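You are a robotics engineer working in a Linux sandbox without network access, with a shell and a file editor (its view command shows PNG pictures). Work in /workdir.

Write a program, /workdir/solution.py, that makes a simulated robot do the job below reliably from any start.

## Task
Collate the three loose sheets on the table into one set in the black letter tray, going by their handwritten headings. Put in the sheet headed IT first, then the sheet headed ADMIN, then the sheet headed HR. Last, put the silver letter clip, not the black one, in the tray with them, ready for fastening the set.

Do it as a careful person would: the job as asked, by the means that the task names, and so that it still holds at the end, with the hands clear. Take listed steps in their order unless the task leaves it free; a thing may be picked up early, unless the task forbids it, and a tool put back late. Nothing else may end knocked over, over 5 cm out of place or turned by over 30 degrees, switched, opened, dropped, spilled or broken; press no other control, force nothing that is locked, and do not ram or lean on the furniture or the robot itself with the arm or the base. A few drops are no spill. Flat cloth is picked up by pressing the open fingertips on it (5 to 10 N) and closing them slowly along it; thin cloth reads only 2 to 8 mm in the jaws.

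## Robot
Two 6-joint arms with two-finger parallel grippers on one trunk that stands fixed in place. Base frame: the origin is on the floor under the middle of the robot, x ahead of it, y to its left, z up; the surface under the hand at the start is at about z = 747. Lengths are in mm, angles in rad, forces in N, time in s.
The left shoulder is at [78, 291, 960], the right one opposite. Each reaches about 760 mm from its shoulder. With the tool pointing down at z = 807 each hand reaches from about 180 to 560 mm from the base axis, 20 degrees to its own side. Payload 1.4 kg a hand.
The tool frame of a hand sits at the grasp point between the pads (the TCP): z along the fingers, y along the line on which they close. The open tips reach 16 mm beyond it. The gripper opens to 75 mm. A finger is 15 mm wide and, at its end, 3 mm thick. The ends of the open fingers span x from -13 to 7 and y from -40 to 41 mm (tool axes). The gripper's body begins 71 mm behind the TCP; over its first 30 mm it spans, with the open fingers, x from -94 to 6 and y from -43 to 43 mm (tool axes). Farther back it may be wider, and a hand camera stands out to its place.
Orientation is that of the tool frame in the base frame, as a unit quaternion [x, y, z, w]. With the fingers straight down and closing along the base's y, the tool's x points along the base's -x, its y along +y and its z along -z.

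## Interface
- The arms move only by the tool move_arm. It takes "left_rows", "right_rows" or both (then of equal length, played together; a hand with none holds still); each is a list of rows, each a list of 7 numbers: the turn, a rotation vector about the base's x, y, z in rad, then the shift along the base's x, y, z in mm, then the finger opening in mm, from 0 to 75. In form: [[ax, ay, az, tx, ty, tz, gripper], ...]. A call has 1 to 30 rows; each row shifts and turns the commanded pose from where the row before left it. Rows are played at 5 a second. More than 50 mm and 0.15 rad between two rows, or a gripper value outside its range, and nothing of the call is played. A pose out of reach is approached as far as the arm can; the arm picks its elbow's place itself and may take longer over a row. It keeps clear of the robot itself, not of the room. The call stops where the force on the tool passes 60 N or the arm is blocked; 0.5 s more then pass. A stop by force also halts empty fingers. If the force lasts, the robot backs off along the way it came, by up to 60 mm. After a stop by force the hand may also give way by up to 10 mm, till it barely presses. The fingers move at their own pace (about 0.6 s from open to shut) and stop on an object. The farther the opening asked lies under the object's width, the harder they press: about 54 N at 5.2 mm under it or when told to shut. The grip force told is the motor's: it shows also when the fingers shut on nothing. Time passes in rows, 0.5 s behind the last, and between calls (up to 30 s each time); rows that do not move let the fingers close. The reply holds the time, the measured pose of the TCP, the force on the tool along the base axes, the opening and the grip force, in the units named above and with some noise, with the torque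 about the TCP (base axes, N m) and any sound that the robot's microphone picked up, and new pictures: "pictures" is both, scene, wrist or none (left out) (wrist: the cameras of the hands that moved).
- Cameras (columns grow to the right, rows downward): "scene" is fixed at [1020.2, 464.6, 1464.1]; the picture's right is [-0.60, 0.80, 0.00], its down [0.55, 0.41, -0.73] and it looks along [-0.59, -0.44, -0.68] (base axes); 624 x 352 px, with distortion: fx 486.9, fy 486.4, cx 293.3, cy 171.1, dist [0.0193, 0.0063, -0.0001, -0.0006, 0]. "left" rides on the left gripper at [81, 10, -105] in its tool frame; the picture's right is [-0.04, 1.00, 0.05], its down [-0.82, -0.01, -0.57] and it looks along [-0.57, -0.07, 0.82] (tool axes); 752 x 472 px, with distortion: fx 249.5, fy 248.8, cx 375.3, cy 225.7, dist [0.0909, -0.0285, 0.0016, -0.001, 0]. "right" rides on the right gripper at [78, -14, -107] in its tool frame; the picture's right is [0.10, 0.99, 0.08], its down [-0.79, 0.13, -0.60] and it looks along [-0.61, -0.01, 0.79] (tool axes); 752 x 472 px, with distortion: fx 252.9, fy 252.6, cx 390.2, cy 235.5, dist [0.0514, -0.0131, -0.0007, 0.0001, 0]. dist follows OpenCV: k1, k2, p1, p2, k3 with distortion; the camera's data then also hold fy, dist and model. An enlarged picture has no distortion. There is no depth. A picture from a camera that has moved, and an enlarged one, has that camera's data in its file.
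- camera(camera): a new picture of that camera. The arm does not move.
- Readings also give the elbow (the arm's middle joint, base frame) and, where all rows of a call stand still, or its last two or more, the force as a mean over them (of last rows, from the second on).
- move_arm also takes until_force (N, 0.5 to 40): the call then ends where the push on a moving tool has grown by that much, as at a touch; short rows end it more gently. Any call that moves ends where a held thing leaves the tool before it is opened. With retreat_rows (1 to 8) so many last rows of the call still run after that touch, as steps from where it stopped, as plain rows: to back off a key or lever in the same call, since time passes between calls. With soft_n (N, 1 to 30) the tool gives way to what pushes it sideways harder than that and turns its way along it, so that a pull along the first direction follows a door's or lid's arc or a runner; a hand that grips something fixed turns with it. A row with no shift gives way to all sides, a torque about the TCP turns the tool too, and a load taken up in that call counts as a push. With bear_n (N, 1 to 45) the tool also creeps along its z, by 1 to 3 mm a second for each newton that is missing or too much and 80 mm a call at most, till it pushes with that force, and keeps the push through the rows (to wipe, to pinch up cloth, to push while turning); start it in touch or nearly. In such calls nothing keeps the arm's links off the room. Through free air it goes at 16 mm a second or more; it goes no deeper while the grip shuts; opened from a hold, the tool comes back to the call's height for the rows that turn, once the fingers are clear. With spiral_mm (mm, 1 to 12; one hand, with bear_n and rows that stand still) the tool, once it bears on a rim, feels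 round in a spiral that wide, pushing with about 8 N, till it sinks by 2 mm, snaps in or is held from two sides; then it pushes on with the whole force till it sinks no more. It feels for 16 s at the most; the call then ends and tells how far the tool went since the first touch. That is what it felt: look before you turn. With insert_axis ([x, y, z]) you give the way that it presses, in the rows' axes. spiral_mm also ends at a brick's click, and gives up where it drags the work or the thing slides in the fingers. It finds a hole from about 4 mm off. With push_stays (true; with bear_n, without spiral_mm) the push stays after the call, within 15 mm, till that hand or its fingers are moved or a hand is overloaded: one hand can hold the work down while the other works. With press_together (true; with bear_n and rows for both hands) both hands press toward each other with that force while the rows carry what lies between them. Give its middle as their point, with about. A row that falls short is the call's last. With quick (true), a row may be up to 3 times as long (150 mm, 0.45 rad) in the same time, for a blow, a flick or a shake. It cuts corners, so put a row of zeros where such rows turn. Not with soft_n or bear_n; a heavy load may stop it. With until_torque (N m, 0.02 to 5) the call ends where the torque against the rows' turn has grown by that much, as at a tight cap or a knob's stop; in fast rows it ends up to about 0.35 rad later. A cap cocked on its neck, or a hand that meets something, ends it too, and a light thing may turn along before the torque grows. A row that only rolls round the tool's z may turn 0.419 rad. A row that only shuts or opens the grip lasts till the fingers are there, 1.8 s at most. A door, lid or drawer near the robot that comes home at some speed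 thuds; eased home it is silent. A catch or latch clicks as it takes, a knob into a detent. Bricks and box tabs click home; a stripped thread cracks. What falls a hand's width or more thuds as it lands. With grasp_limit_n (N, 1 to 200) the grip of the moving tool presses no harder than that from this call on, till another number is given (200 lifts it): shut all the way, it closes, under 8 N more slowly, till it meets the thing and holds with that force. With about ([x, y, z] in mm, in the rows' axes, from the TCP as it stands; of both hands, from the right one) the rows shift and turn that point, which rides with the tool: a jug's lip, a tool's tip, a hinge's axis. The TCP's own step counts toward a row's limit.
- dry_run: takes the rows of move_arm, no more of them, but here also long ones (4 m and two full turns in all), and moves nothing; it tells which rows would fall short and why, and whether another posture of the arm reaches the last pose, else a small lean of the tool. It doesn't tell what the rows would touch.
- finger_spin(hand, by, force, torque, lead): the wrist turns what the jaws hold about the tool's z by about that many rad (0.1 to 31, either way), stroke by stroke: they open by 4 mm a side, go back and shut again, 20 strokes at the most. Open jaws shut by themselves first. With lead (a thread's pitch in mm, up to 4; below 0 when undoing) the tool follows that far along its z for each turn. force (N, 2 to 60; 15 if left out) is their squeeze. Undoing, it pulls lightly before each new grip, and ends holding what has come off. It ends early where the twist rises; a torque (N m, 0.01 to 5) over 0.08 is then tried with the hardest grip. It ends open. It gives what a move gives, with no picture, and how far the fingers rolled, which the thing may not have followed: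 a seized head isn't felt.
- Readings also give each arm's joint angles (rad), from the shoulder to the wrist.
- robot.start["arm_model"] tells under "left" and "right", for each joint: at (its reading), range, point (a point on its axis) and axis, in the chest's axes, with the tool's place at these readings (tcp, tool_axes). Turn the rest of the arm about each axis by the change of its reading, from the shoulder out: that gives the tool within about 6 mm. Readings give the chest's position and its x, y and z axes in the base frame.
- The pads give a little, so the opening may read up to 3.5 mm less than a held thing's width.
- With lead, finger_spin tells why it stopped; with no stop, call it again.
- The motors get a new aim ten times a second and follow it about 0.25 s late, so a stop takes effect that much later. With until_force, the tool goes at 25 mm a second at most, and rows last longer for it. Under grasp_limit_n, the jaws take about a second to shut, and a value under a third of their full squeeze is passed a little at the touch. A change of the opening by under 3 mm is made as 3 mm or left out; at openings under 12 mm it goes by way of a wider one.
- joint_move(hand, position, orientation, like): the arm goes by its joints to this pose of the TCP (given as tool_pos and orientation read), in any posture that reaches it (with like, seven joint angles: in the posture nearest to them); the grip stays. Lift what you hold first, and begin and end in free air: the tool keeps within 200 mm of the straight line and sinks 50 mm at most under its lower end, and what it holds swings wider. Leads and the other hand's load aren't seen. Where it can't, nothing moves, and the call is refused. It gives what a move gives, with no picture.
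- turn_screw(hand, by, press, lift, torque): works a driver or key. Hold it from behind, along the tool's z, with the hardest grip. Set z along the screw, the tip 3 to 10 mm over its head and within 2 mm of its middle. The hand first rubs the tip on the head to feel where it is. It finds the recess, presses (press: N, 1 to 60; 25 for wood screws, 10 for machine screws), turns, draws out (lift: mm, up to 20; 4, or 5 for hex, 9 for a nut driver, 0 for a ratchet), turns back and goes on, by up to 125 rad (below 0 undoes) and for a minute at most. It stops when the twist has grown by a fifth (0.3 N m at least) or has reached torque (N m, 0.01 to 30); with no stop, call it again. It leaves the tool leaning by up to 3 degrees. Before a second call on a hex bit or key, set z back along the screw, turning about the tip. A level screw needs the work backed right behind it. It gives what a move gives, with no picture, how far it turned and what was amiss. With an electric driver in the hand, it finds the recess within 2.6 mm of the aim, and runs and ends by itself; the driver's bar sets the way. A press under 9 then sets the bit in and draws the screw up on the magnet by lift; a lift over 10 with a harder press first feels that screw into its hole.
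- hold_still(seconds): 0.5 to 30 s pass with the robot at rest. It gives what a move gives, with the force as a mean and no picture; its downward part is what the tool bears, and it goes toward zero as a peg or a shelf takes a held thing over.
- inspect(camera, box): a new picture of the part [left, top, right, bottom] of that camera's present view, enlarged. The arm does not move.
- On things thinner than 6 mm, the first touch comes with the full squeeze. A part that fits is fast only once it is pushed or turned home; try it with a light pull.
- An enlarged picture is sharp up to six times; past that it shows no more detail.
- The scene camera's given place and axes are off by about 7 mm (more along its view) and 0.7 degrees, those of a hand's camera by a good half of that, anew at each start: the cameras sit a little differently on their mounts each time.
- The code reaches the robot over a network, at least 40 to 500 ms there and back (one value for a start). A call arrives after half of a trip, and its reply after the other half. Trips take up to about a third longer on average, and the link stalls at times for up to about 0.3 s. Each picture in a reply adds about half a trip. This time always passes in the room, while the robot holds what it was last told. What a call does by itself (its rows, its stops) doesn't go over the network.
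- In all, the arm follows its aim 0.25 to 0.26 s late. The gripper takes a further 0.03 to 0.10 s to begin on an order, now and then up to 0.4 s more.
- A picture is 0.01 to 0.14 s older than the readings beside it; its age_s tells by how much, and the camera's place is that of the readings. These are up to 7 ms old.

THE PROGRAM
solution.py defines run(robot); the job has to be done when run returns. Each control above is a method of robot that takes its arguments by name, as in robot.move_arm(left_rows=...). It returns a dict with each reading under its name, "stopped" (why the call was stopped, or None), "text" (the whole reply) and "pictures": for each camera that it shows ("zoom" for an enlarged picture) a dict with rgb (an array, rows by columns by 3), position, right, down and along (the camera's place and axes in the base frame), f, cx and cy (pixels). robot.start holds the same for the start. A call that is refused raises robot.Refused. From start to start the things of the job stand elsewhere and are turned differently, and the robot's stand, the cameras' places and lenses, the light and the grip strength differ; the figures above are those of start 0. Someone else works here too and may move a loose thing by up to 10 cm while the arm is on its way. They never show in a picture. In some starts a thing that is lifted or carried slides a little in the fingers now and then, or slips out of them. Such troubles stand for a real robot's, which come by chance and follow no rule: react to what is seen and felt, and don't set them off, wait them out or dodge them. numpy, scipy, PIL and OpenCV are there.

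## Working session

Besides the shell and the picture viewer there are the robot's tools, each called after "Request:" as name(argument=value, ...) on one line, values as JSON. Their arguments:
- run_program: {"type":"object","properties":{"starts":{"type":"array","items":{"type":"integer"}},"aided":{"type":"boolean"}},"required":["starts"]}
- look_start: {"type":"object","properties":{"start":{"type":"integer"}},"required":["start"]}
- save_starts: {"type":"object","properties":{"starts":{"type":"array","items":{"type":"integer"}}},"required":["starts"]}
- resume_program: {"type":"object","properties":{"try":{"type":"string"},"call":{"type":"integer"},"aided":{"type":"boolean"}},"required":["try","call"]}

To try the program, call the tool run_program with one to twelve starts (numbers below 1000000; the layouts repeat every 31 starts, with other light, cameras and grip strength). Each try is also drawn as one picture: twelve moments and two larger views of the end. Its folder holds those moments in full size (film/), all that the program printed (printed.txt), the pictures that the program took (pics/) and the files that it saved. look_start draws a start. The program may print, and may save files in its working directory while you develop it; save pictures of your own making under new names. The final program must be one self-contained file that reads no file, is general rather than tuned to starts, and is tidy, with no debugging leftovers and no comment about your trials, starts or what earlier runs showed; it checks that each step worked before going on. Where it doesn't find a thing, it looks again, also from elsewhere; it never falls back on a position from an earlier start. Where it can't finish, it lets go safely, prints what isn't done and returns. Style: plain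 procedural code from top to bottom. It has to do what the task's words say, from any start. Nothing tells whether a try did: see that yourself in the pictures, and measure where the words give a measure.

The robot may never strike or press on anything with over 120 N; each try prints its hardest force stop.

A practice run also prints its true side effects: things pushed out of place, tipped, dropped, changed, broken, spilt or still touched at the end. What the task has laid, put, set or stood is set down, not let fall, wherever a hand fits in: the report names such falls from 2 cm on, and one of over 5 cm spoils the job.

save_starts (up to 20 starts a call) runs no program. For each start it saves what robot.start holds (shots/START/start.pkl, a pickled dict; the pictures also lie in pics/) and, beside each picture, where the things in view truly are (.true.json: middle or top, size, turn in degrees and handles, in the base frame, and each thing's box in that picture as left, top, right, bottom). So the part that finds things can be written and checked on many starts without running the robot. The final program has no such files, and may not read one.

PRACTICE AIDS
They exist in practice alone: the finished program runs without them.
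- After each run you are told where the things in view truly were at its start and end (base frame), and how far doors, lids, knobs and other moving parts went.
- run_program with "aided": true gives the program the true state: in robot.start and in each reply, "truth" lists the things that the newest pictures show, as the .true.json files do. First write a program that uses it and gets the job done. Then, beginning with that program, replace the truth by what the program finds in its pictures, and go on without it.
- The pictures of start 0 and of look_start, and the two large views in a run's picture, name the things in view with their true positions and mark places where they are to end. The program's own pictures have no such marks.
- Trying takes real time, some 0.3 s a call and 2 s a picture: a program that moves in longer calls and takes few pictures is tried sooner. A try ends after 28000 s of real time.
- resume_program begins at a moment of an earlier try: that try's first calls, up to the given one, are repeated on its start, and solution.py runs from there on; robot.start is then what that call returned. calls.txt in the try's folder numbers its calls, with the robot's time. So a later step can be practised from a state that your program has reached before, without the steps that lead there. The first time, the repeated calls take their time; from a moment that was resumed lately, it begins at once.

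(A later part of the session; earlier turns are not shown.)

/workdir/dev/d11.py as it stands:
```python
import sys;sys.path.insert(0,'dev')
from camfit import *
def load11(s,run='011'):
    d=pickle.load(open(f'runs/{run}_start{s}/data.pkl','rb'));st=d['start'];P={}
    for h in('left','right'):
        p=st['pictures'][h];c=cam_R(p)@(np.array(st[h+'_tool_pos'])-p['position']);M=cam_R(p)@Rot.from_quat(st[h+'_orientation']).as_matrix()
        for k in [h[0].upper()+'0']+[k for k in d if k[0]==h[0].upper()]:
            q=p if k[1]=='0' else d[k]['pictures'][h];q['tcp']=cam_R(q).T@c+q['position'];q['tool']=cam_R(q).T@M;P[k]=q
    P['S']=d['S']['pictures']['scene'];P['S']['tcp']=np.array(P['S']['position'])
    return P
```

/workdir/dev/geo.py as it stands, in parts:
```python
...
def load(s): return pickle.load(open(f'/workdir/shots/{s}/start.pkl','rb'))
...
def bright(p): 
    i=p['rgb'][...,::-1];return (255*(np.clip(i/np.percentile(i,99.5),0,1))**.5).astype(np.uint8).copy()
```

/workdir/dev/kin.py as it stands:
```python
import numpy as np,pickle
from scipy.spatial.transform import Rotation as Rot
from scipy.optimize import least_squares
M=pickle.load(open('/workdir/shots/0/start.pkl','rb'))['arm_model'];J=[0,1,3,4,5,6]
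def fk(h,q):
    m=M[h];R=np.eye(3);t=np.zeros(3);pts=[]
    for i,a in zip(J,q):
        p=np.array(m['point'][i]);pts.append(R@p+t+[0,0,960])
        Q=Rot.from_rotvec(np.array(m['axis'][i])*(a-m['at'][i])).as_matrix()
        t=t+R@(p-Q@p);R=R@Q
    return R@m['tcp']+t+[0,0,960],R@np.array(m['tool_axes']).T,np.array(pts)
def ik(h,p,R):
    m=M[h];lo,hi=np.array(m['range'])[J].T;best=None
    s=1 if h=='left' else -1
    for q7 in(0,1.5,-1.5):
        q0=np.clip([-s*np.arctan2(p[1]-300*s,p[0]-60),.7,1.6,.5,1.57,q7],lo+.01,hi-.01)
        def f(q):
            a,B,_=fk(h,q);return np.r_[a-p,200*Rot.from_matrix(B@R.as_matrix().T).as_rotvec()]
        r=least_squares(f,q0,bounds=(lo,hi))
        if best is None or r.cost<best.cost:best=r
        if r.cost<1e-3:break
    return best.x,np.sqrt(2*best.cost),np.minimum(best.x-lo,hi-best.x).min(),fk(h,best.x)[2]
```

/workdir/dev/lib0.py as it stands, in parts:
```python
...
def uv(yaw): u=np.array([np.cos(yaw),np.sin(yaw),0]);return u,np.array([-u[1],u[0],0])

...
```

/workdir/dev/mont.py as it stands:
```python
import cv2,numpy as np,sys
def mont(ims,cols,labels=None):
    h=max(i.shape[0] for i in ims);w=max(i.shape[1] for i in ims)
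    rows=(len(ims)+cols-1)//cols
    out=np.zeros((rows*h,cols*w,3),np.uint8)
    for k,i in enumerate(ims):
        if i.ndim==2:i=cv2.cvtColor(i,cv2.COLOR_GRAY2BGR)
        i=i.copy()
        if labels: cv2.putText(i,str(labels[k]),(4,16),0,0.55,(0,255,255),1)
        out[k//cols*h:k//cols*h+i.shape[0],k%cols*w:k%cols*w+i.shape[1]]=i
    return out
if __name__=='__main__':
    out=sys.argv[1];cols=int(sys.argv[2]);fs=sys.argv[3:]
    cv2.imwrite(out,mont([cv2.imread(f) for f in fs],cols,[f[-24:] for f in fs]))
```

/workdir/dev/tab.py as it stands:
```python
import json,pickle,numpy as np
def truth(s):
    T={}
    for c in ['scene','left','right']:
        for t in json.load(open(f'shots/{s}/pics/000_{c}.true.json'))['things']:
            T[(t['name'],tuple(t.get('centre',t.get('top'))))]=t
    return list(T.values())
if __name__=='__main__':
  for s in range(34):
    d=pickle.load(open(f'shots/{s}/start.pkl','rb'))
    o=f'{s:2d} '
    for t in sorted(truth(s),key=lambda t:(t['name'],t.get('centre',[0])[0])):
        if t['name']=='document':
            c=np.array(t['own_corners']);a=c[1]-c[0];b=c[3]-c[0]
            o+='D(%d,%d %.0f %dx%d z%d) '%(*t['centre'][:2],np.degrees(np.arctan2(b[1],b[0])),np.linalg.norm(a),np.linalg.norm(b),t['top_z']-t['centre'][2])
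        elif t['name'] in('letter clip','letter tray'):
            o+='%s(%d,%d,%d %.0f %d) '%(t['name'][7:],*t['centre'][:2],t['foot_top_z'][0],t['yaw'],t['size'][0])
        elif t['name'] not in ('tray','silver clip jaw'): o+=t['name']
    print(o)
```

View /workdir/v/a.png

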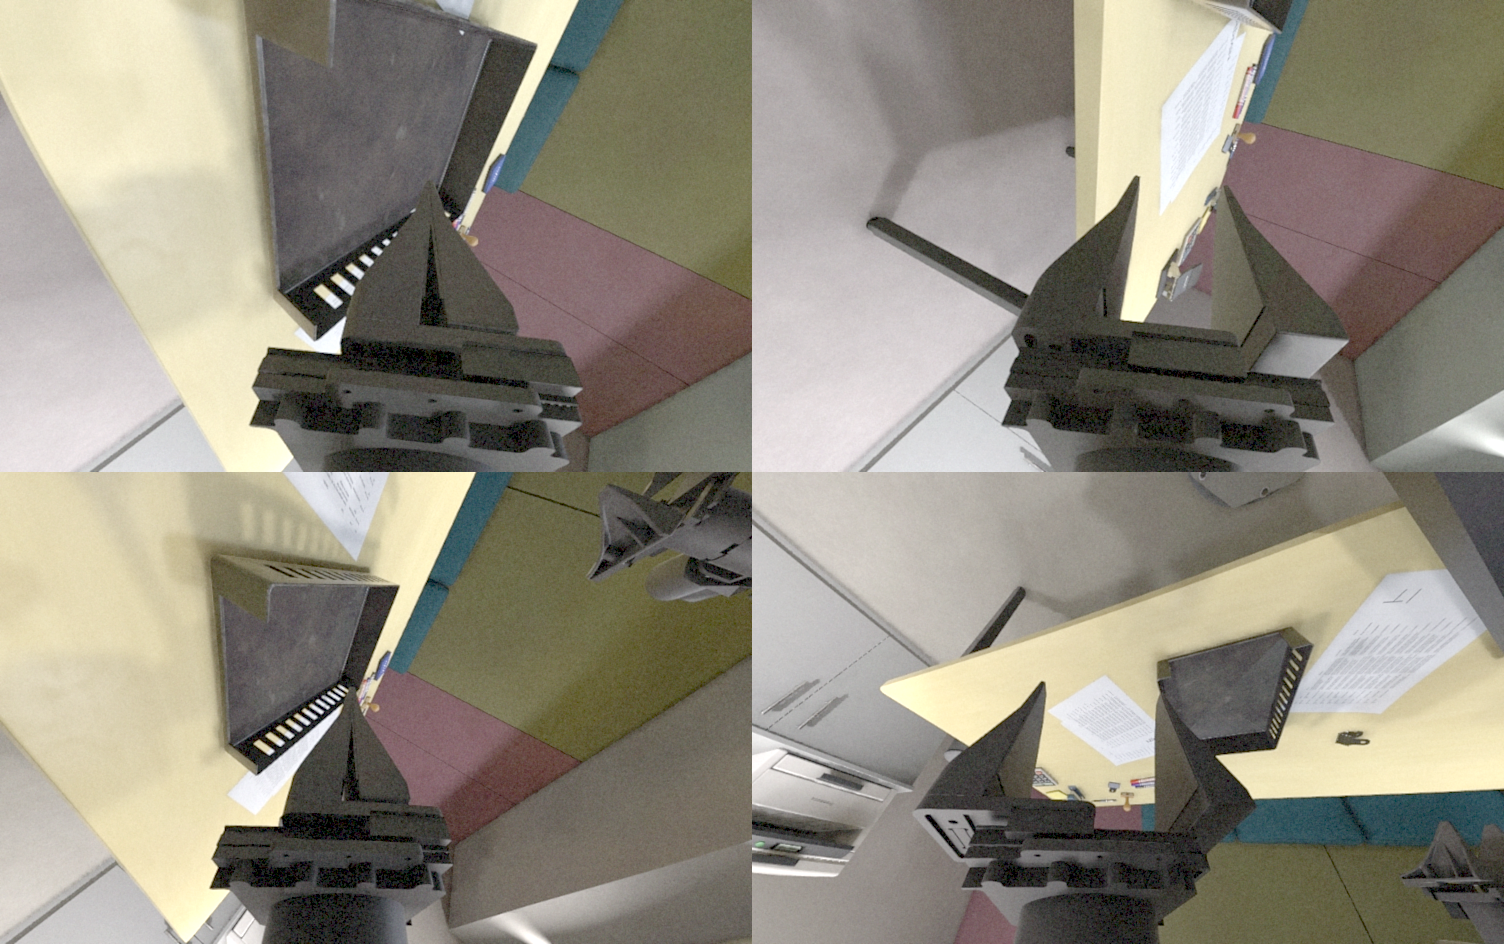

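```bash
cd /workdir && mkdir -p src && cat > src/p1_vision.py <<'EOF'
import cv2
import numpy as np
from scipy.ndimage import map_coordinates
from scipy.optimize import least_squares
from scipy.spatial.transform import Rotation

UP = np.array([0.0, 0.0, 1.0])
SHEET = np.array([148.5, 105.0])        # half length and half width of A4
TRAY = np.array([159.5, 118.0, 60.0])   # half length, half width and height at scale 1
RANDOM = np.random.default_rng(0)


# ---------------------------------------------------------------- geometry
# A thing is a dict with its kind and its pose [x, y, z, yaw, scale]. Its own x runs
# along its length, away from the table's front edge, and its own y to the left.

def axes(yaw):
    """The level unit vectors ahead and to the left at this yaw."""
    return np.array([np.cos(yaw), np.sin(yaw), 0.0]), np.array([-np.sin(yaw), np.cos(yaw), 0.0])


def wrap(angle, period=2 * np.pi):
    return (angle + period / 2) % period - period / 2


def to_base(pose, points):
    return np.asarray(points, float) @ np.array([*axes(pose[3]), UP]) + pose[:3]


def to_own(pose, points):
    return (np.asarray(points, float) - pose[:3]) @ np.array([*axes(pose[3]), UP]).T


def sample_edges(edges, spacing):
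    """Points along edges (start, end, normal of one face, normal of the other face)."""
    rows = []
    for start, end, one, other in np.array(edges, float):
        length = np.linalg.norm(end - start)
        count = max(1, round(length / spacing))
        outward = (one + other) / np.linalg.norm(one + other)
        for i in range(count):
            rows.append([start + (end - start) * (i + 0.5) / count, outward, (end - start) / length, one, other])
    return np.array(rows)


def edges_of(kind):
    x, y, z = np.eye(3)
    if kind == "table":
        return [(-750 * y, 250 * y, z, -x), (-750 * y - 25 * z, 250 * y - 25 * z, -x, -z)]
    a, b = (SHEET if kind == "sheet" else TRAY[:2])[:, None] * np.array([x, y])
    sides = [(a - b, a + b, x), (b - a, b + a, y), (-b - a, -b + a, -y), (-a - b, -a + b, -x)]
    if kind == "sheet":
        return [(p, q, 0.01 * out + z, 0.01 * out - z) for p, q, out in sides]
    top, lip, post = TRAY[2] * z, 10 * z, 26 * y
    edges = [(p, q, out, -z) for p, q, out in sides]
    edges += [(p + top, q + top, out, z) for p, q, out in sides[:3]]
    edges += [(i * a + j * b, i * a + j * b + top, i * x, j * y) for i in (-1, 1) for j in (-1, 1)]
    edges += [(-a + j * b + top, -a + j * (b - post) + top, -x, z) for j in (-1, 1)]
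    return edges + [(-a - b + post + lip, -a + b - post + lip, -x, z)]


def outline(kind, poses, eye, spacing):
    """For each pose: edge points, outward and lengthwise directions, and which are on the silhouette."""
    model = sample_edges(edges_of(kind), spacing)
    turns = Rotation.from_rotvec(poses[:, 3:4] * UP).as_matrix()
    points, outward, along, one, other = (model[:, i] @ turns.transpose(0, 2, 1) for i in range(5))
    points = points * poses[:, None, 4:] + poses[:, None, :3]
    sight = eye - points
    return points, outward, along, (sight * one).sum(-1) * (sight * other).sum(-1) < 0


# ---------------------------------------------------------------- pictures
# A view is a picture with its camera and with the hand's error: the turn about the TCP
# and the shift that lead from the pose that was read to the true one.

def ramp(value, zero, one):
    return np.clip((value - zero) / (one - zero), 0, 1)


def make_view(picture, tcp, error):
    """Sorts the pixels into table top, paper and dark, against the table's own colour."""
    logs = np.log(cv2.GaussianBlur(picture["rgb"].astype(np.float32), (0, 0), 1.2) + 4)
    light = logs[..., :2].mean(-1)
    blue = logs[..., 2] - light
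    wood = light > np.percentile(light, 97) - 0.6
    wood &= blue < np.percentile(blue[wood], 5) + 0.14
    light, blue = light - np.median(light[wood]), blue - np.median(blue[wood])
    dark = ramp(light, -0.7, -1.1)
    table = ramp(blue, 0.17, 0.09) * (1 - dark)
    paper = ramp(blue, 0.21, 0.31) * (1 - dark)
    return dict(picture=picture, tcp=np.array(tcp), error=np.array(error, float),
                light=light, blue=blue, dark=dark, table=table, paper=paper)


def camera_of(view):
    """The camera's true place, and its axes as rows."""
    picture, turn = view["picture"], Rotation.from_rotvec(view["error"][:3])
    eye = turn.apply(picture["position"] - view["tcp"]) + view["tcp"] + view["error"][3:]
    return eye, turn.apply([picture["right"], picture["down"], picture["along"]])


def project(view, points):
    picture = view["picture"]
    eye, frame = camera_of(view)
    local = (points - eye) @ frame.T
    depth = np.maximum(local[..., 2], 1e-2)
    x, y = local[..., 0] / depth, local[..., 1] / depth
    k1, k2, p1, p2, k3 = picture.get("dist", np.zeros(5))
    r2 = np.minimum(x * x + y * y, 4.0)
    radial = 1 + r2 * (k1 + r2 * (k2 + r2 * k3)) + np.clip(2 * (p2 * x + p1 * y), -0.1, 0.1)
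    return np.stack([picture["f"] * (x * radial + p2 * r2) + picture["cx"],
                     picture.get("fy", picture["f"]) * (y * radial + p1 * r2) + picture["cy"]], -1)


def sample(image, pixels, order=1):
    return map_coordinates(image, [pixels[..., 1], pixels[..., 0]], order=order)


def contrast(view, kind):
    """What lies inside and outside the outline of this kind, and an image that falls across it."""
    if kind == "sheet":
        return view["paper"], view["table"], view["blue"]
    if kind == "tray":
        return view["dark"], 1 - view["dark"], -np.exp(view["light"])
    return view["table"], 1 - view["table"] - view["dark"], -view["blue"]


def agreement(view, kind, poses, gap, turns=None):
    """How much of the outline the picture shows at each pose, also with the camera turned further."""
    points, outward, _, seen = outline(kind, poses, camera_of(view)[0], 30)
    inner, outer = points - gap * outward, points + gap * outward
    if turns is not None:
        pivot, turns = view["tcp"] + view["error"][3:], Rotation.from_rotvec(turns).as_matrix()
        inner, outer = (inner - pivot) @ turns + pivot, (outer - pivot) @ turns + pivot
    inner, outer = project(view, inner), project(view, outer)
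    inside, outside, _ = contrast(view, kind)
    votes = sample(inside, inner, 0) * sample(outside, outer, 0)
    if kind != "table":
        votes -= 0.5 * sample(view["table"], inner, 0)
    return (votes * seen).sum(-1) / np.maximum(seen.sum(-1), 1)


def anneal(score, middle, reach, count=4000):
    """The values within reach of the middle that score best, by a random search from coarse to fine."""
    reach = np.array(reach, float)
    tries = middle + reach * RANDOM.uniform(-1, 1, (count, len(reach)))
    tries[:40] = middle
    step = reach * 1.5 / count ** (1 / np.count_nonzero(reach))
    for gap in (24, 18, 13, 10, 7, 5, 5):
        best = tries[np.argsort(-score(tries, gap) - score(tries, gap / 2))[:40]]
        tries = np.vstack([best, np.repeat(best, 20, 0) + step * RANDOM.normal(size=(800, len(reach)))])
        step = step * 0.7
    return best[0]


def match_edges(view, thing, width):
    """Finds the picture's edges within this many pixels of the thing's outline."""
    points, outward, along, seen = (v[0] for v in outline(thing["kind"], thing["pose"][None], camera_of(view)[0], 8))
    pixels = project(view, points)
    normal = (project(view, points + along) - pixels)[:, ::-1] * [1, -1]
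    normal /= np.linalg.norm(normal, axis=1, keepdims=True) + 1e-9
    normal *= np.sign(((project(view, points + outward) - pixels) * normal).sum(1, keepdims=True))
    steps = np.arange(-width, width + 0.1, 0.25)
    line, across = pixels[:, None] + normal[:, None] * steps[:, None], normal[:, None]
    inside, outside, image = contrast(view, thing["kind"])
    gate = sample(inside, line - 3.5 * across) * sample(outside, line + 3.5 * across) > 0.4
    strength = (sample(image, line - across) - sample(image, line + across)) * gate * (1 - 0.2 * (steps / width) ** 2)
    peak = strength.argmax(1)
    found = np.flatnonzero(seen & (strength.max(1) > 0.03) & (abs(steps[peak]) < width))
    return found, line[found, peak[found]], normal[found]


def refine(sightings, free, widths=(12, 7, 4)):
    """Fits outlines to the pictures' edges.

    sightings: (view, things) pairs; all things are kept at the first one's height.
    free: (array, expected values, spread) for each array to adjust in place; spread 0 holds a value.
    """
    spread = np.concatenate([s for _, _, s in free])
    middle = np.concatenate([m for _, m, _ in free])
    values = np.concatenate([a for a, _, _ in free])
    loose = spread > 0

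    def misfit(x, pairs):
        values[loose] = middle[loose] + x * spread[loose]
        for (array, _, _), part in zip(free, np.split(values, np.cumsum([len(a) for a, _, _ in free]))):
            array[:] = part
        errors = [x]
        for view, thing, (found, pixels, normal) in pairs:
            thing["pose"][2] = pairs[0][1]["pose"][2]
            points = to_base(thing["pose"], models[thing["kind"]][found] * thing["pose"][4])
            off = ((project(view, points) - pixels) * normal).sum(1)
            errors.append(np.sign(off) * np.sqrt(np.log1p(off * off)))
        return np.concatenate(errors)

    models = {kind: sample_edges(edges_of(kind), 8)[:, 0] for kind in ("table", "tray", "sheet")}
    x = (values - middle)[loose] / spread[loose]
    for width in widths:
        pairs = [(view, thing, match_edges(view, thing, width)) for view, things in sightings for thing in things]
        x = least_squares(misfit, x, args=(pairs,), max_nfev=30).x
        misfit(x, pairs)
EOF
cat > dev/pv.py <<'EOF'
import sys;sys.path[:0]=['/workdir/dev','/workdir/src']
import pickle,json,time
from tab import truth
from d11 import load11
from geo import bright
from mont import mont
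import numpy as np,cv2
np.set_printoptions(precision=1,suppress=True,linewidth=200)
def world(s):
    T=truth(s%31);t=[t for t in T if t['name']=='letter tray'][0];z=t['foot_top_z'][0];ty=np.radians(t['yaw']+90)
    tray=dict(kind='tray',pose=np.array([*t['centre'][:2],z,ty,t['size'][0]/236]))
    S=[]
    for d in sorted([t for t in T if t['name']=='document'],key=lambda t:t['centre'][0]):
        c=np.array(d['own_corners']);b=c[3]-c[0]+c[2]-c[1];S.append(dict(kind='sheet',pose=np.array([*c.mean(0)[:2],z,np.arctan2(b[1],b[0]),1])))
    table=dict(kind='table',pose=np.array([t['centre'][0]-282*np.cos(ty),t['centre'][1]-282*np.sin(ty),z,ty,1]))
    k=[t for t in T if t['name']=='letter clip' and t['centre'][0]<800][0]
    return tray,S,table,dict(kind='clip',pose=np.array([*k['centre'][:2],z,np.radians(k['yaw']),1]))
def draw(V,view,things):
    im=bright(view['picture'])
    for t in things:
        P,_,_,seen=V.outline(t['kind'],t['pose'][None],V.camera_of(view)[0],8);uv=V.project(view,P[0]);f=V.match_edges(view,t,3)[0]
        for i in np.flatnonzero(seen[0]):
            if abs(uv[i]).max()<2000: cv2.circle(im,tuple(np.int32(uv[i]*4)),5,(0,160,0) if i in f else (0,0,255),-1,cv2.LINE_AA,2)
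    return im
def err(e): return '(%.1f %.1f %.1f|%d %d %d)'%(*np.degrees(e[:3]),*np.round(e[3:]))
EOF
cat > /tmp/a.py <<'EOF'
import sys;sys.path.insert(0,'dev')
from pv import *
import p1_vision as V
out={}
for s in (0,1,2,8,9,11,15,21):
    P=load11(s);tray,S,table,_=world(s);views={};t0=time.time()
    for k,p in P.items():
        if k=='S':continue
        v=views[k]=V.make_view(p,p['tcp'],np.zeros(6));th=[tray,*S]
        v['error'][:3]=V.anneal(lambda T,g:sum(V.agreement(v,t['kind'],t['pose'][None],g,T) for t in th),np.zeros(3),[.17]*3,2000)
        V.refine([(v,th)],[(v['error'],np.zeros(6),[.08]*3+[8]*3)],(20,12,7,4))
    V.refine([(views[k],[table]) for k in('L0','R0','R3')],[(table['pose'],table['pose'].copy(),[30,30,0,.1,0])],(30,12,7,4))
    th=[tray,*S,table]
    V.refine([(v,th) for v in views.values()],[(v['error'],np.zeros(6),[.08]*3+[8]*3) for v in views.values()]+[(table['pose'],table['pose'].copy(),[30,30,0,.1,0]),(tray['pose'],tray['pose'].copy(),[.5,.5,0,.01,.01])],(7,4))
    print(s,V.to_own(table['pose'],tray['pose'][:3]),np.degrees(table['pose'][3]-tray['pose'][3]).round(1),(tray['pose'][4]/world(s)[0]['pose'][4]).round(3),round(time.time()-t0))
    for h in 'LR': print('  ',*[k+err(v['error']) for k,v in views.items() if k[0]==h and k[1] in '02456' or k=='R3' and h=='R'])
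    out[s]={k:(v['error'],v['tcp'],P[k]['tool']) for k,v in views.items()}
    if s==1: cv2.imwrite('v/a.png',mont([cv2.resize(draw(V,views[k],th),None,fx=.85,fy=.85) for k in('L0','L5','L6','R3','R4','R6')],3,['']*6))
pickle.dump(out,open('/tmp/errs.pkl','wb'))
EOF
python3 /tmp/a.py
```

```text
0 [279.7 -14.3   0. ] 0.1 0.982 25
   L0(-0.6 -2.5 -0.8|2 -4 -9) L2(-0.5 -1.9 -0.7|3 -6 -5) L4(0.5 -2.6 -0.7|3 0 -8) L5(1.6 -2.0 -0.8|2 -2 -7) L6(1.0 -2.4 0.1|4 -3 -1)
   R0(-0.8 0.8 3.7|8 -7 -2) R2(-1.7 0.7 3.6|11 2 -1) R3(-0.3 0.8 4.0|11 -3 1) R4(-2.3 0.2 2.7|1 -9 -8) R5(-1.3 -2.5 1.0|16 0 -10) R6(-3.9 -0.6 2.3|5 -6 -8)
1 [278.9 -38.7   0. ] 0.1 0.982 27
   L0(-4.6 -4.4 0.7|-4 -8 -2) L2(-4.4 -3.9 0.1|-3 -8 6) L4(-0.9 -6.4 0.7|-1 6 -3) L5(2.8 -6.3 1.7|-10 12 -10) L6(-1.3 -5.9 -0.9|-4 2 6)
   R0(-1.3 1.7 -3.7|7 -7 1) R2(0.5 2.9 -3.2|3 -2 -1) R3(0.7 2.5 -3.6|1 -1 2) R4(2.8 3.6 -2.5|0 -4 -4) R5(4.2 2.7 -4.3|7 16 3) R6(-0.5 4.1 -1.9|1 -3 -3)
2 [280.  114.6   0. ] 0.1 0.983 25
   L0(-1.9 0.6 8.7|4 -1 -4) L2(-3.2 1.6 8.0|-5 -4 -4) L4(2.3 -5.1 8.7|-9 -19 17) L5(-4.8 5.0 5.2|10 -2 6) L6(-5.2 5.5 4.6|4 2 7)
   R0(-1.3 -1.7 1.2|11 2 -14) R2(-1.8 -2.1 0.7|0 3 -4) R3(-2.1 -1.8 1.4|1 2 -4) R4(-2.0 -0.8 -0.4|2 4 -2) R5(-2.2 0.4 1.3|4 2 -6) R6(-1.5 -1.8 -0.4|-9 11 4)
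8 [279.5  20.8   0. ] -0.1 0.982 29
   L0(1.1 1.6 -2.5|6 5 -13) L2(2.6 1.8 -2.3|11 1 -12) L4(-0.6 2.3 -2.1|8 -10 -13) L5(-0.4 0.1 -2.2|5 -5 5) L6(1.6 0.9 -1.3|9 -1 -12)
   R0(-0.1 2.7 1.3|4 -8 -12) R2(0.5 2.5 2.4|5 -2 -12) R3(1.8 2.3 1.8|5 1 -10) R4(1.1 1.2 2.4|3 -5 -11) R5(1.1 -2.1 -2.4|12 17 4) R6(-2.5 0.8 2.8|8 -7 -17)
9 [279.1 -44.5   0. ] -0.0 0.982 26
   L0(0.2 -1.9 -1.4|-3 5 -8) L2(0.5 -1.9 -1.2|2 2 -6) L4(1.1 -1.5 -1.7|-5 2 -4) L5(1.9 -2.0 -0.9|-5 -3 -13) L6(1.6 -1.9 -0.3|-5 -3 -5)
   R0(-0.2 1.0 0.3|14 2 -8) R2(-1.5 1.3 0.6|8 3 -4) R3(-0.8 1.6 0.8|11 4 -4) R4(-0.7 2.1 0.0|7 -10 -9) R5(-0.8 1.0 -2.7|18 21 -5) R6(-2.3 0.3 0.1|15 -12 -15)
11 [277.8  38.3   0. ] -0.0 0.985 22
   L0(-1.5 2.9 2.2|-3 2 -1) L2(0.6 3.5 1.8|-4 10 -7) L4(-3.0 2.1 2.0|-2 -7 0) L5(-4.4 1.9 1.4|9 -7 6) L6(-2.6 4.1 0.7|1 -1 -8)
   R0(-0.5 -4.1 5.0|-2 14 -3) R2(-3.0 -3.8 3.6|-1 12 3) R3(-3.0 -3.4 4.6|0 6 1) R4(-4.1 -4.1 1.6|-2 9 3) R5(-7.3 -3.3 -1.4|-9 21 -2) R6(-1.7 -4.7 0.6|3 6 12)
15 [279.    0.2   0. ] -0.2 0.983 27
   L0(-0.7 -0.2 0.3|-3 0 5) L2(-0.1 0.2 0.1|-5 1 4) L4(-0.9 -0.4 -0.1|5 -13 -1) L5(-1.5 -0.8 0.8|-1 0 2) L6(-0.3 0.4 0.7|-7 2 4)
   R0(-2.5 4.1 3.6|6 -15 3) R2(-2.1 3.9 4.0|-1 -9 -5) R3(0.2 4.4 3.9|1 -3 2) R4(-1.8 3.8 3.0|-2 -9 -14) R5(0.9 0.5 -0.9|12 18 -10) R6(-4.9 0.8 2.6|4 -14 -26)
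21 [279.2  20.3   0. ] 0.2 0.982 19
   L0(1.0 1.3 0.9|1 5 -3) L2(1.5 1.2 1.1|3 7 -6) L4(-0.3 1.5 0.8|2 -4 -1) L5(-1.8 2.0 0.3|8 -4 -4) L6(-0.6 2.9 0.7|1 1 -9)
   R0(1.1 3.0 -2.1|10 0 -10) R2(-1.0 3.4 -1.9|5 -1 -10) R3(-0.5 3.6 -2.0|5 0 -6) R4(0.3 4.4 -1.8|9 -9 -15) R5(3.2 5.2 -0.7|14 2 -2) R6(-4.6 5.4 0.1|16 -18 2)
```

View /workdir/v/a.png

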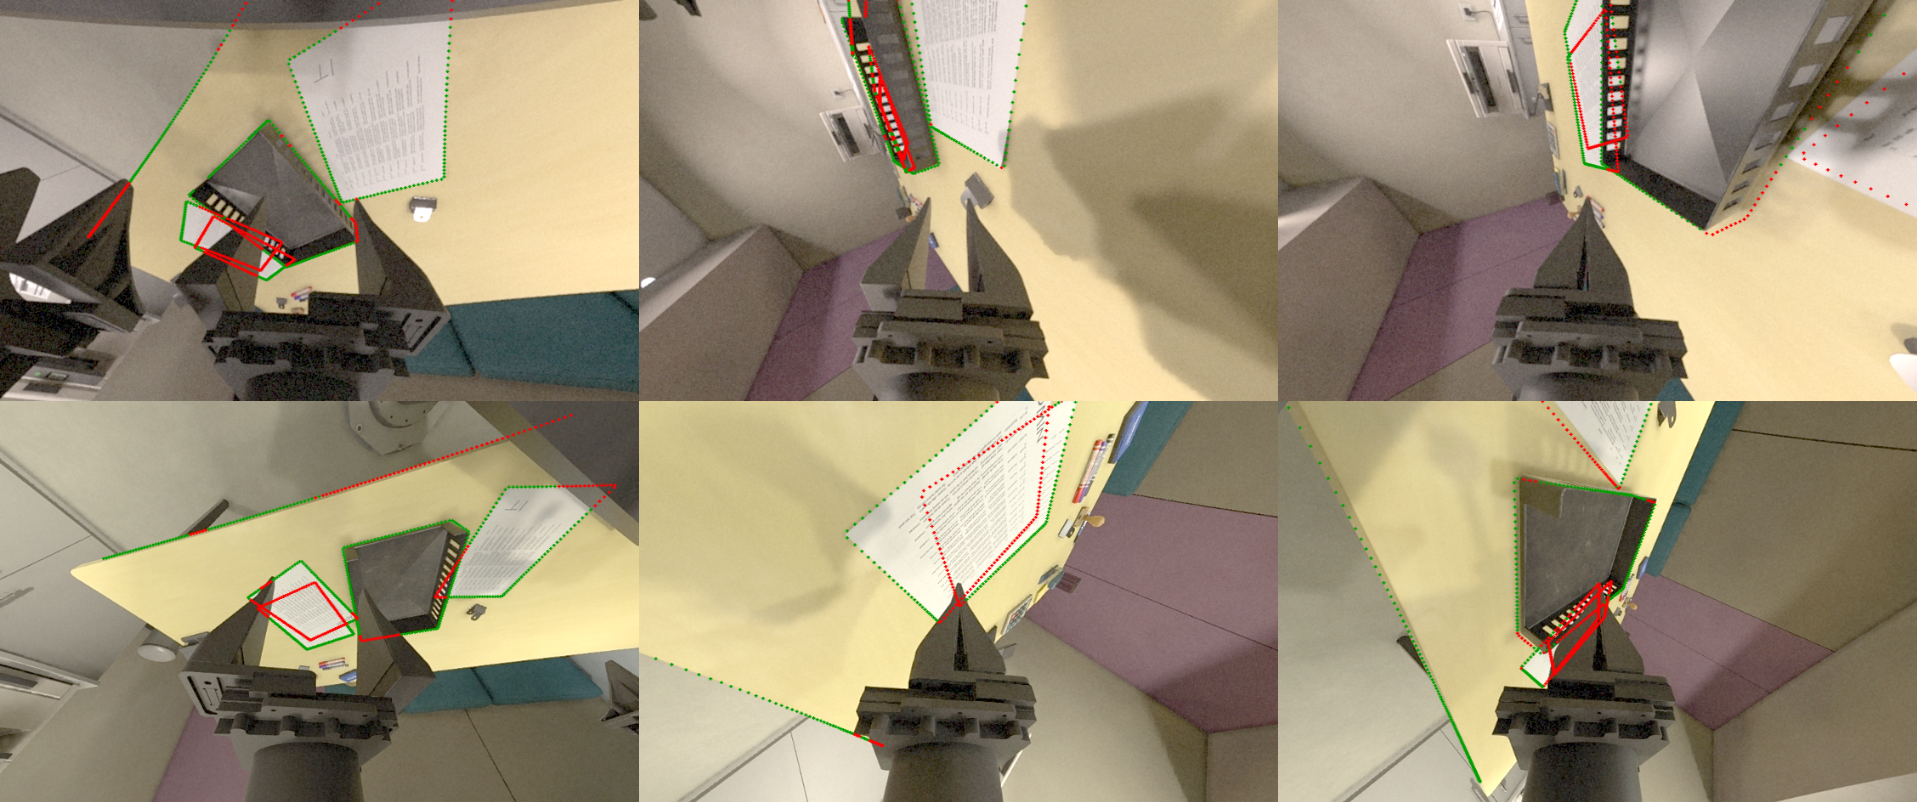

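```bash
cd /workdir && cat > /tmp/b.py <<'EOF'
import sys;sys.path.insert(0,'dev')
from pv import *
import p1_vision as V
E=pickle.load(open('/tmp/errs.pkl','rb'))
ed=V.edges_of('tray');cnt=[len(V.sample_edges([e],8)) for e in ed];idx=np.repeat(np.arange(len(ed)),cnt)
names='bBack bLeft bRight bFront tBack tLeft tRight v-- v-+ v+- v++ postR postL lip'.split()
acc={n:[] for n in names}
for s in E:
    P=load11(s);tray,S,table,_=world(s);table['pose'][:3]+=V.axes(table['pose'][3])[0]*2.7
    for k in('L0','L1','R0','R1','R2','R3'):
        v=V.make_view(P[k],P[k]['tcp'],E[s][k][0])
        V.refine([(v,S)],[(v['error'],v['error'].copy(),[.01]*3+[2]*3)],(4,4))
        f,px,nm=V.match_edges(v,tray,5);pts,out,al,_=[a[0] for a in V.outline('tray',tray['pose'][None],V.camera_of(v)[0],8)]
        M=V.sample_edges(ed,8)[f];B=np.array([*V.axes(tray['pose'][3]),V.UP])
        uv=V.project(v,pts[f]);off=((px-uv)*nm).sum(1)
        j1=((V.project(v,pts[f]+M[:,3]@B)-uv)*nm).sum(1);j2=((V.project(v,pts[f]+M[:,4]@B)-uv)*nm).sum(1)
        for i,o,a,b in zip(idx[f],off,j1,j2): acc[names[i]].append((o,a,b))
from scipy.optimize import least_squares
for n,a in acc.items():
    a=np.array(a)
    if len(a)>10: print(n,len(a),least_squares(lambda x:np.r_[a[:,1:]@x-a[:,0],x*.1],[0,0],loss='cauchy').x,np.median(a[:,0]).round(1))
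EOF
python3 /tmp/b.py
cat > /tmp/c.py <<'EOF'
import sys;sys.path.insert(0,'dev')
from pv import *
import kin
from scipy.spatial.transform import Rotation as Rot
from scipy.optimize import least_squares
E=pickle.load(open('/tmp/errs.pkl','rb'))
for s in (1,2,11,15):
  for h in('left','right'):
    K=[k for k in E[s] if k[0]==h[0].upper() and k not in('L4','L3')];Q={k:kin.ik(h,E[s][k][1],Rot.from_matrix(E[s][k][2]))[0] for k in K}
    def res(x,k):
        p0,R0,_=kin.fk(h,Q[k]);p,R,_=kin.fk(h,Q[k]+x[:6]);p=p+R@x[9:12];R=R@Rot.from_rotvec(x[6:9]).as_matrix()
        return np.r_[Rot.from_matrix(R@R0.T).as_rotvec(),p-p0]-E[s][k][0]
    r=least_squares(lambda x:np.concatenate([res(x,k)/([.01]*3+[3]*3) for k in K]+[x/([.02]*6+[.05]*3+[5]*3)]),np.zeros(12),loss='soft_l1')
    print(s,h,np.degrees(r.x[:6]),err(r.x[6:]));print('    ',*[k+err(res(r.x,k)) for k in K])
EOF
python3 /tmp/c.py
```

```text
bLeft 573 [  6.1 -14.9] 2.7
bRight 156 [-3.7 -0.2] -2.2
bFront 758 [ 0.2 -5.8] -2.0
tBack 1024 [-2.1 -2.6] -1.5
tLeft 1041 [-0.  -4.4] -1.5
tRight 1394 [ 0.1 -3.6] -0.7
v-- 136 [-3.9 -3.5] -3.2
v-+ 62 [-2.5 -3.9] -4.2
v+- 34 [-5.6 -0.5] -0.5
v++ 110 [-5.3 -3.2] -3.2
postR 43 [-1.7 -1.9] -2.0
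postL 37 [-1.1 -2.7] -2.5
lip 327 [-3.8  1.6] -2.7
1 left [-1.  -0.3  0.1 -5.2 -1.9 -0.1] (0.4 -0.1 0.2|20 2 -4)
     L0(0.1 0.1 -0.2|3 0 3) L1(0.2 0.2 -0.0|2 1 0) L2(-0.1 -0.1 -0.3|5 8 -5) L5(-0.4 0.7 0.1|2 -2 1) L6(0.2 -0.2 0.5|-3 -5 6)
1 right [-0.7  0.8 -0.9  2.3 -1.   0.3] (0.4 -0.2 2.8|-5 -1 0)
     R0(-0.0 0.3 -0.1|-5 2 0) R1(0.2 -0.4 0.0|-3 3 0) R2(0.1 -0.4 -0.2|-3 0 -1) R3(-0.1 -0.3 -0.2|-1 1 -1) R4(-0.4 -0.1 0.2|-1 -4 -1) R5(-0.1 0.2 2.2|-4 -21 0) R6(0.9 -0.3 0.2|4 -2 -5)
2 left [-0.7 -0.2  0.1  0.4 -1.3  0.6] (0.5 -0.3 -7.3|-4 -4 5)
     L0(0.3 -0.2 -0.0|-3 -3 1) L1(0.2 0.2 0.0|0 0 2) L2(-0.6 0.3 -0.4|6 1 1) L5(0.5 0.4 0.3|-3 0 0) L6(-0.2 -0.4 -0.1|1 0 -4)
2 right [ 0.8  0.6 -0.5 -0.9  1.5 -0.1] (0.7 -0.4 -0.7|3 1 1)
     R0(-0.8 0.4 0.4|-8 0 10) R1(0.5 0.0 0.2|1 0 0) R2(0.3 0.1 0.1|2 1 0) R3(0.3 0.1 -0.2|2 0 1) R4(-0.1 0.2 0.4|2 3 0) R5(-0.4 -0.1 -0.8|-2 1 0) R6(0.5 0.6 -0.1|10 -4 -2)
11 left [-0.2  0.1 -0.5  3.4 -0.7  0.2] (0.4 0.1 -1.7|-6 2 6)
     L0(0.3 0.2 -0.0|-3 -1 -1) L1(0.1 0.1 -0.0|-1 -1 -1) L2(-0.6 -0.0 -0.1|0 -5 2) L5(0.3 0.4 0.1|-4 2 -2) L6(-0.0 -0.5 0.0|0 2 0)
11 right [ 1.4 -0.3  1.  -2.7  2.7 -0.2] (0.4 -0.7 -3.4|4 7 -3)
     R0(-0.3 0.2 -0.0|2 -2 1) R1(0.2 -0.1 0.1|0 -2 -1) R2(0.4 -0.3 0.1|0 -2 -2) R3(0.1 0.1 -0.1|1 0 -1) R4(-0.2 0.5 0.1|4 4 4) R5(1.7 0.2 2.9|7 -14 1) R6(-0.2 -0.2 -0.3|-7 0 -1)
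15 left [ 0.  -0.1  0.1  0.7 -0.3  0. ] (0.5 -0.8 -0.2|-1 0 -4)
     L0(0.0 0.2 -0.1|0 0 0) L1(0.2 -0.1 0.1|-1 0 -1) L2(-0.6 0.1 -0.2|0 0 0) L5(0.4 0.5 0.1|-1 1 3) L6(-0.2 -0.3 -0.1|2 0 -3)
15 right [-0.2  1.  -1.3  5.  -0.9 -0.5] (-0.2 -0.1 -3.3|-13 -7 4)
     R0(0.2 -0.3 0.1|-5 -2 -4) R1(0.1 -0.1 0.0|-1 6 0) R2(-0.1 0.0 -0.2|1 2 1) R3(-0.2 -0.0 -0.2|-2 -1 -2) R4(-0.3 -0.9 0.1|-4 -5 -5) R5(-0.1 0.2 2.3|-7 -23 2) R6(0.4 0.2 -0.1|1 2 4)
```

```bash
cd /workdir && cat > /tmp/b2.py <<'EOF'
import sys;sys.path.insert(0,'dev')
from pv import *
import p1_vision as V
E=pickle.load(open('/tmp/errs.pkl','rb'));ims=[]
for s,k in((9,'L0'),(0,'L1'),(21,'R0'),(11,'R6')):
    P=load11(s);tray,S,table,_=world(s)
    v=V.make_view(P[k],P[k]['tcp'],E[s][k][0]);im=cv2.resize(bright(P[k]),None,fx=3,fy=3,interpolation=cv2.INTER_CUBIC)
    pts,_,_,seen=[a[0] for a in V.outline('tray',tray['pose'][None],V.camera_of(v)[0],8)];uv=V.project(v,pts)*3+1
    for q in uv: cv2.circle(im,tuple(np.int32(q)),1,(0,0,255),-1)
    for q in V.match_edges(v,tray,7)[1]: cv2.circle(im,tuple(np.int32(q*3+1)),2,(0,255,0),-1)
    c=np.clip(uv.mean(0)-[450,330],0,2000).astype(int);ims.append(im[c[1]:c[1]+660,c[0]:c[0]+900])
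cv2.imwrite('v/a.png',mont(ims,2,['']*4))
EOF
python3 /tmp/b2.py
```

```text
(no output)
```

View /workdir/v/a.png

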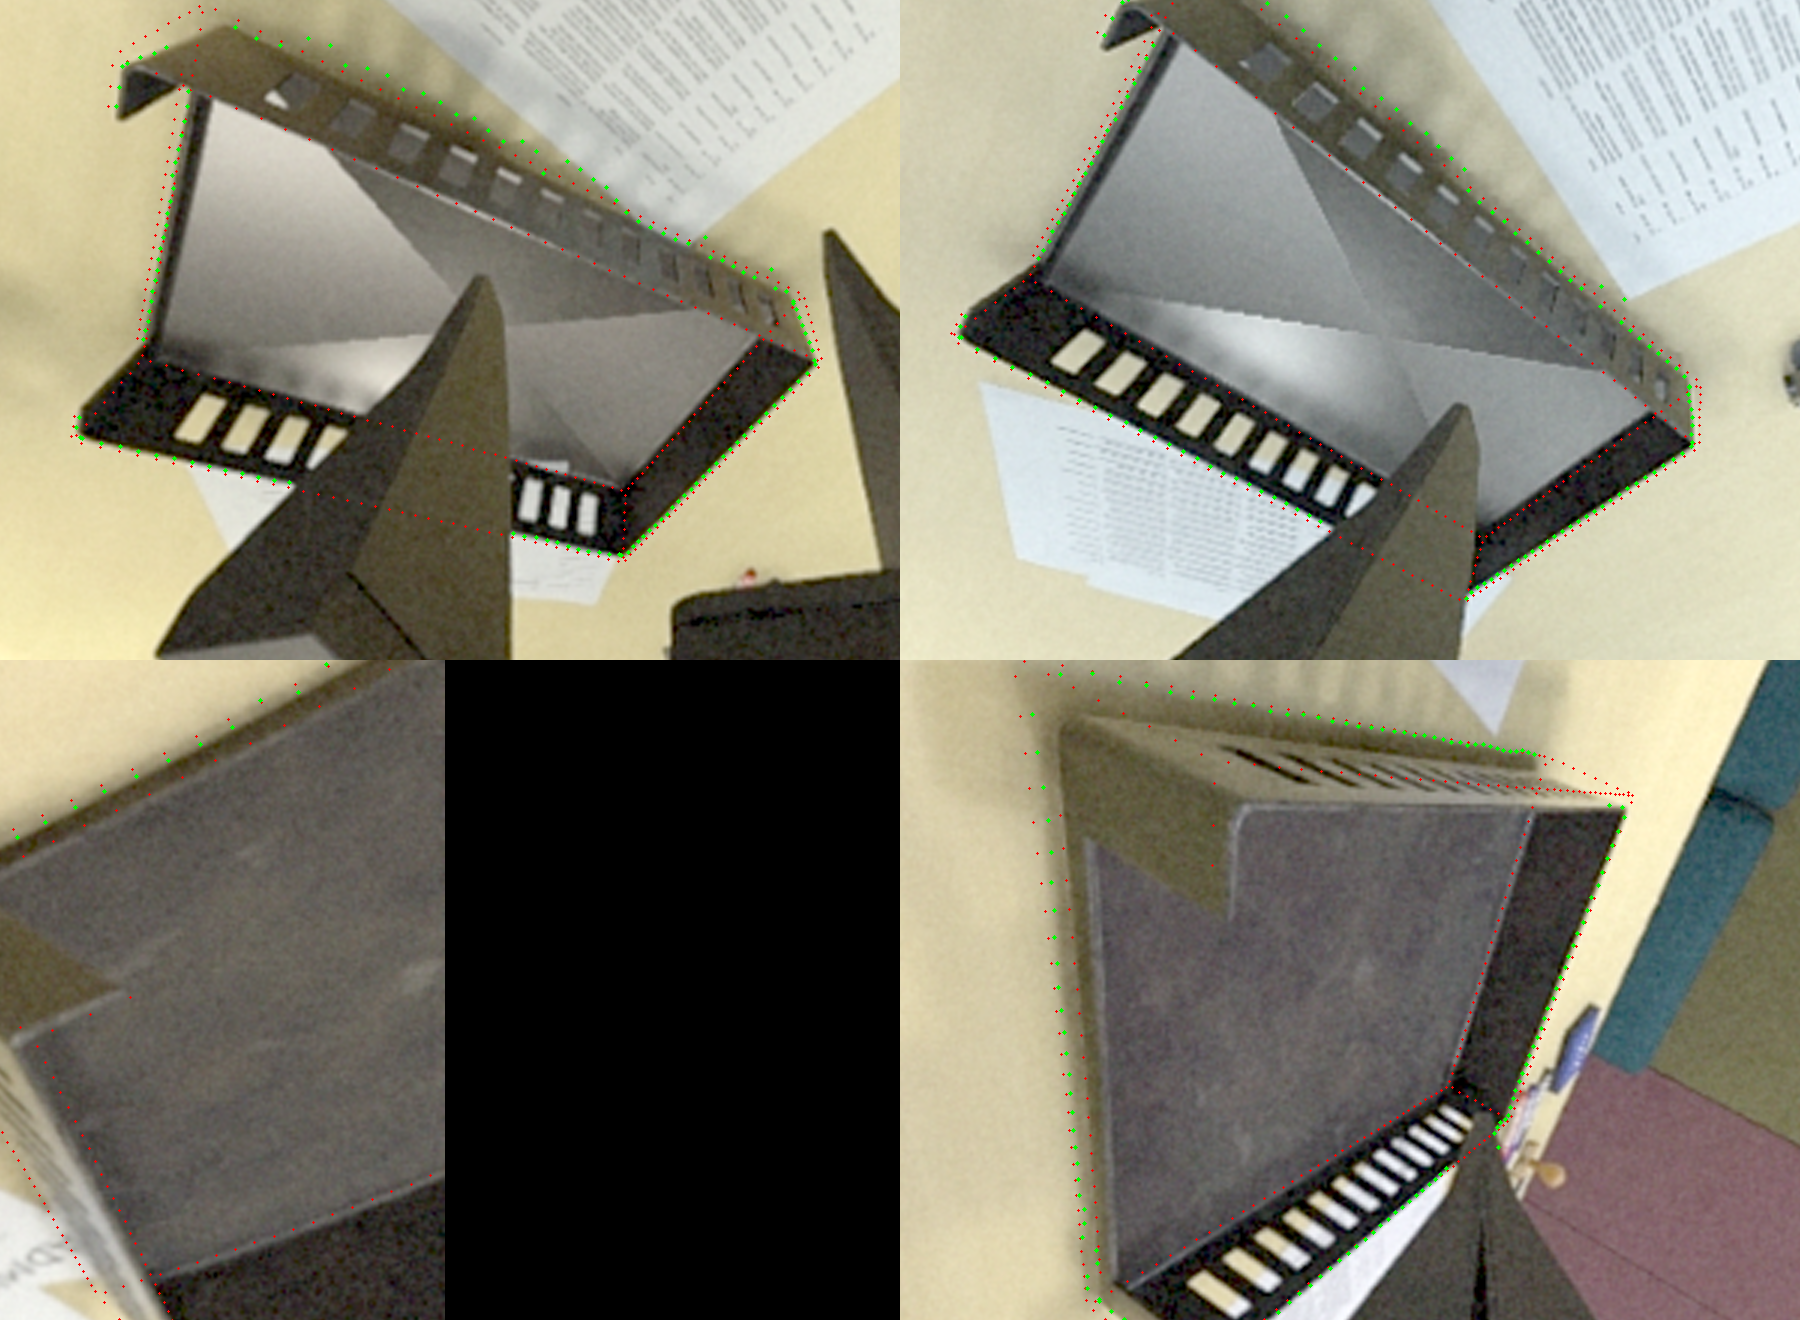

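```bash
cd /workdir && cat > /tmp/b3.py <<'EOF'
import sys;sys.path.insert(0,'dev')
from pv import *
import p1_vision as V
E=pickle.load(open('/tmp/errs.pkl','rb'));ims=[]
for k in('L1','L3','L4','L5'):
  for s in E:
    P=load11(s);tray,S,table,clip=world(s)
    v=V.make_view(P[k],P[k]['tcp'],E[s]['L1' if k in('L3','L4') else k][0])
    X,Y=np.meshgrid(np.arange(-55,55,.5),np.arange(55,-55,-.5));uv=V.project(v,V.to_base(clip['pose'],np.stack([X,Y,X*0+10],-1))).astype(np.float32)
    im=cv2.remap(P[k]['rgb'][...,::-1],uv[...,0],uv[...,1],cv2.INTER_CUBIC);im=np.clip(im*1.4,0,255).astype(np.uint8);cv2.rectangle(im,(60,60),(160,160),(0,0,255));ims.append(im)
cv2.imwrite('v/a.png',mont(ims,8,['']*32))
print([t for t in truth(9) if 'clip' in t['name']])
for s in range(31): print([(t['centre'],t['size']) for t in truth(s) if t['name']=='letter clip' and t['centre'][0]>800],end='')
print({t['name'] for s in range(31) for t in truth(s)})
EOF
python3 /tmp/b3.py
```

```text
[{'name': 'letter clip', 'centre': [401.0, 473.0, 762.0], 'size': [50.0, 50.0, 16.0], 'yaw': 163.0, 'tilt': 0, 'foot_top_z': [754.0, 770.0]}, {'name': 'silver clip jaw', 'centre': [403.0, 480.0, 767.0], 'handles': [[396.0, 455.0, 780.0]], 'moves': 'turns', 'axis': [0.95, -0.3, 0.0], 'pivot': [402.0, 474.0, 763.0], 'now': -0.0, 'shut_open': [0.0, 30.0]}]
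[][][][][][][][][][][][][][][][][][][][][][][][][][][][][][][]{'letter clip', 'tray', 'letter tray', 'document', 'silver clip jaw'}
```

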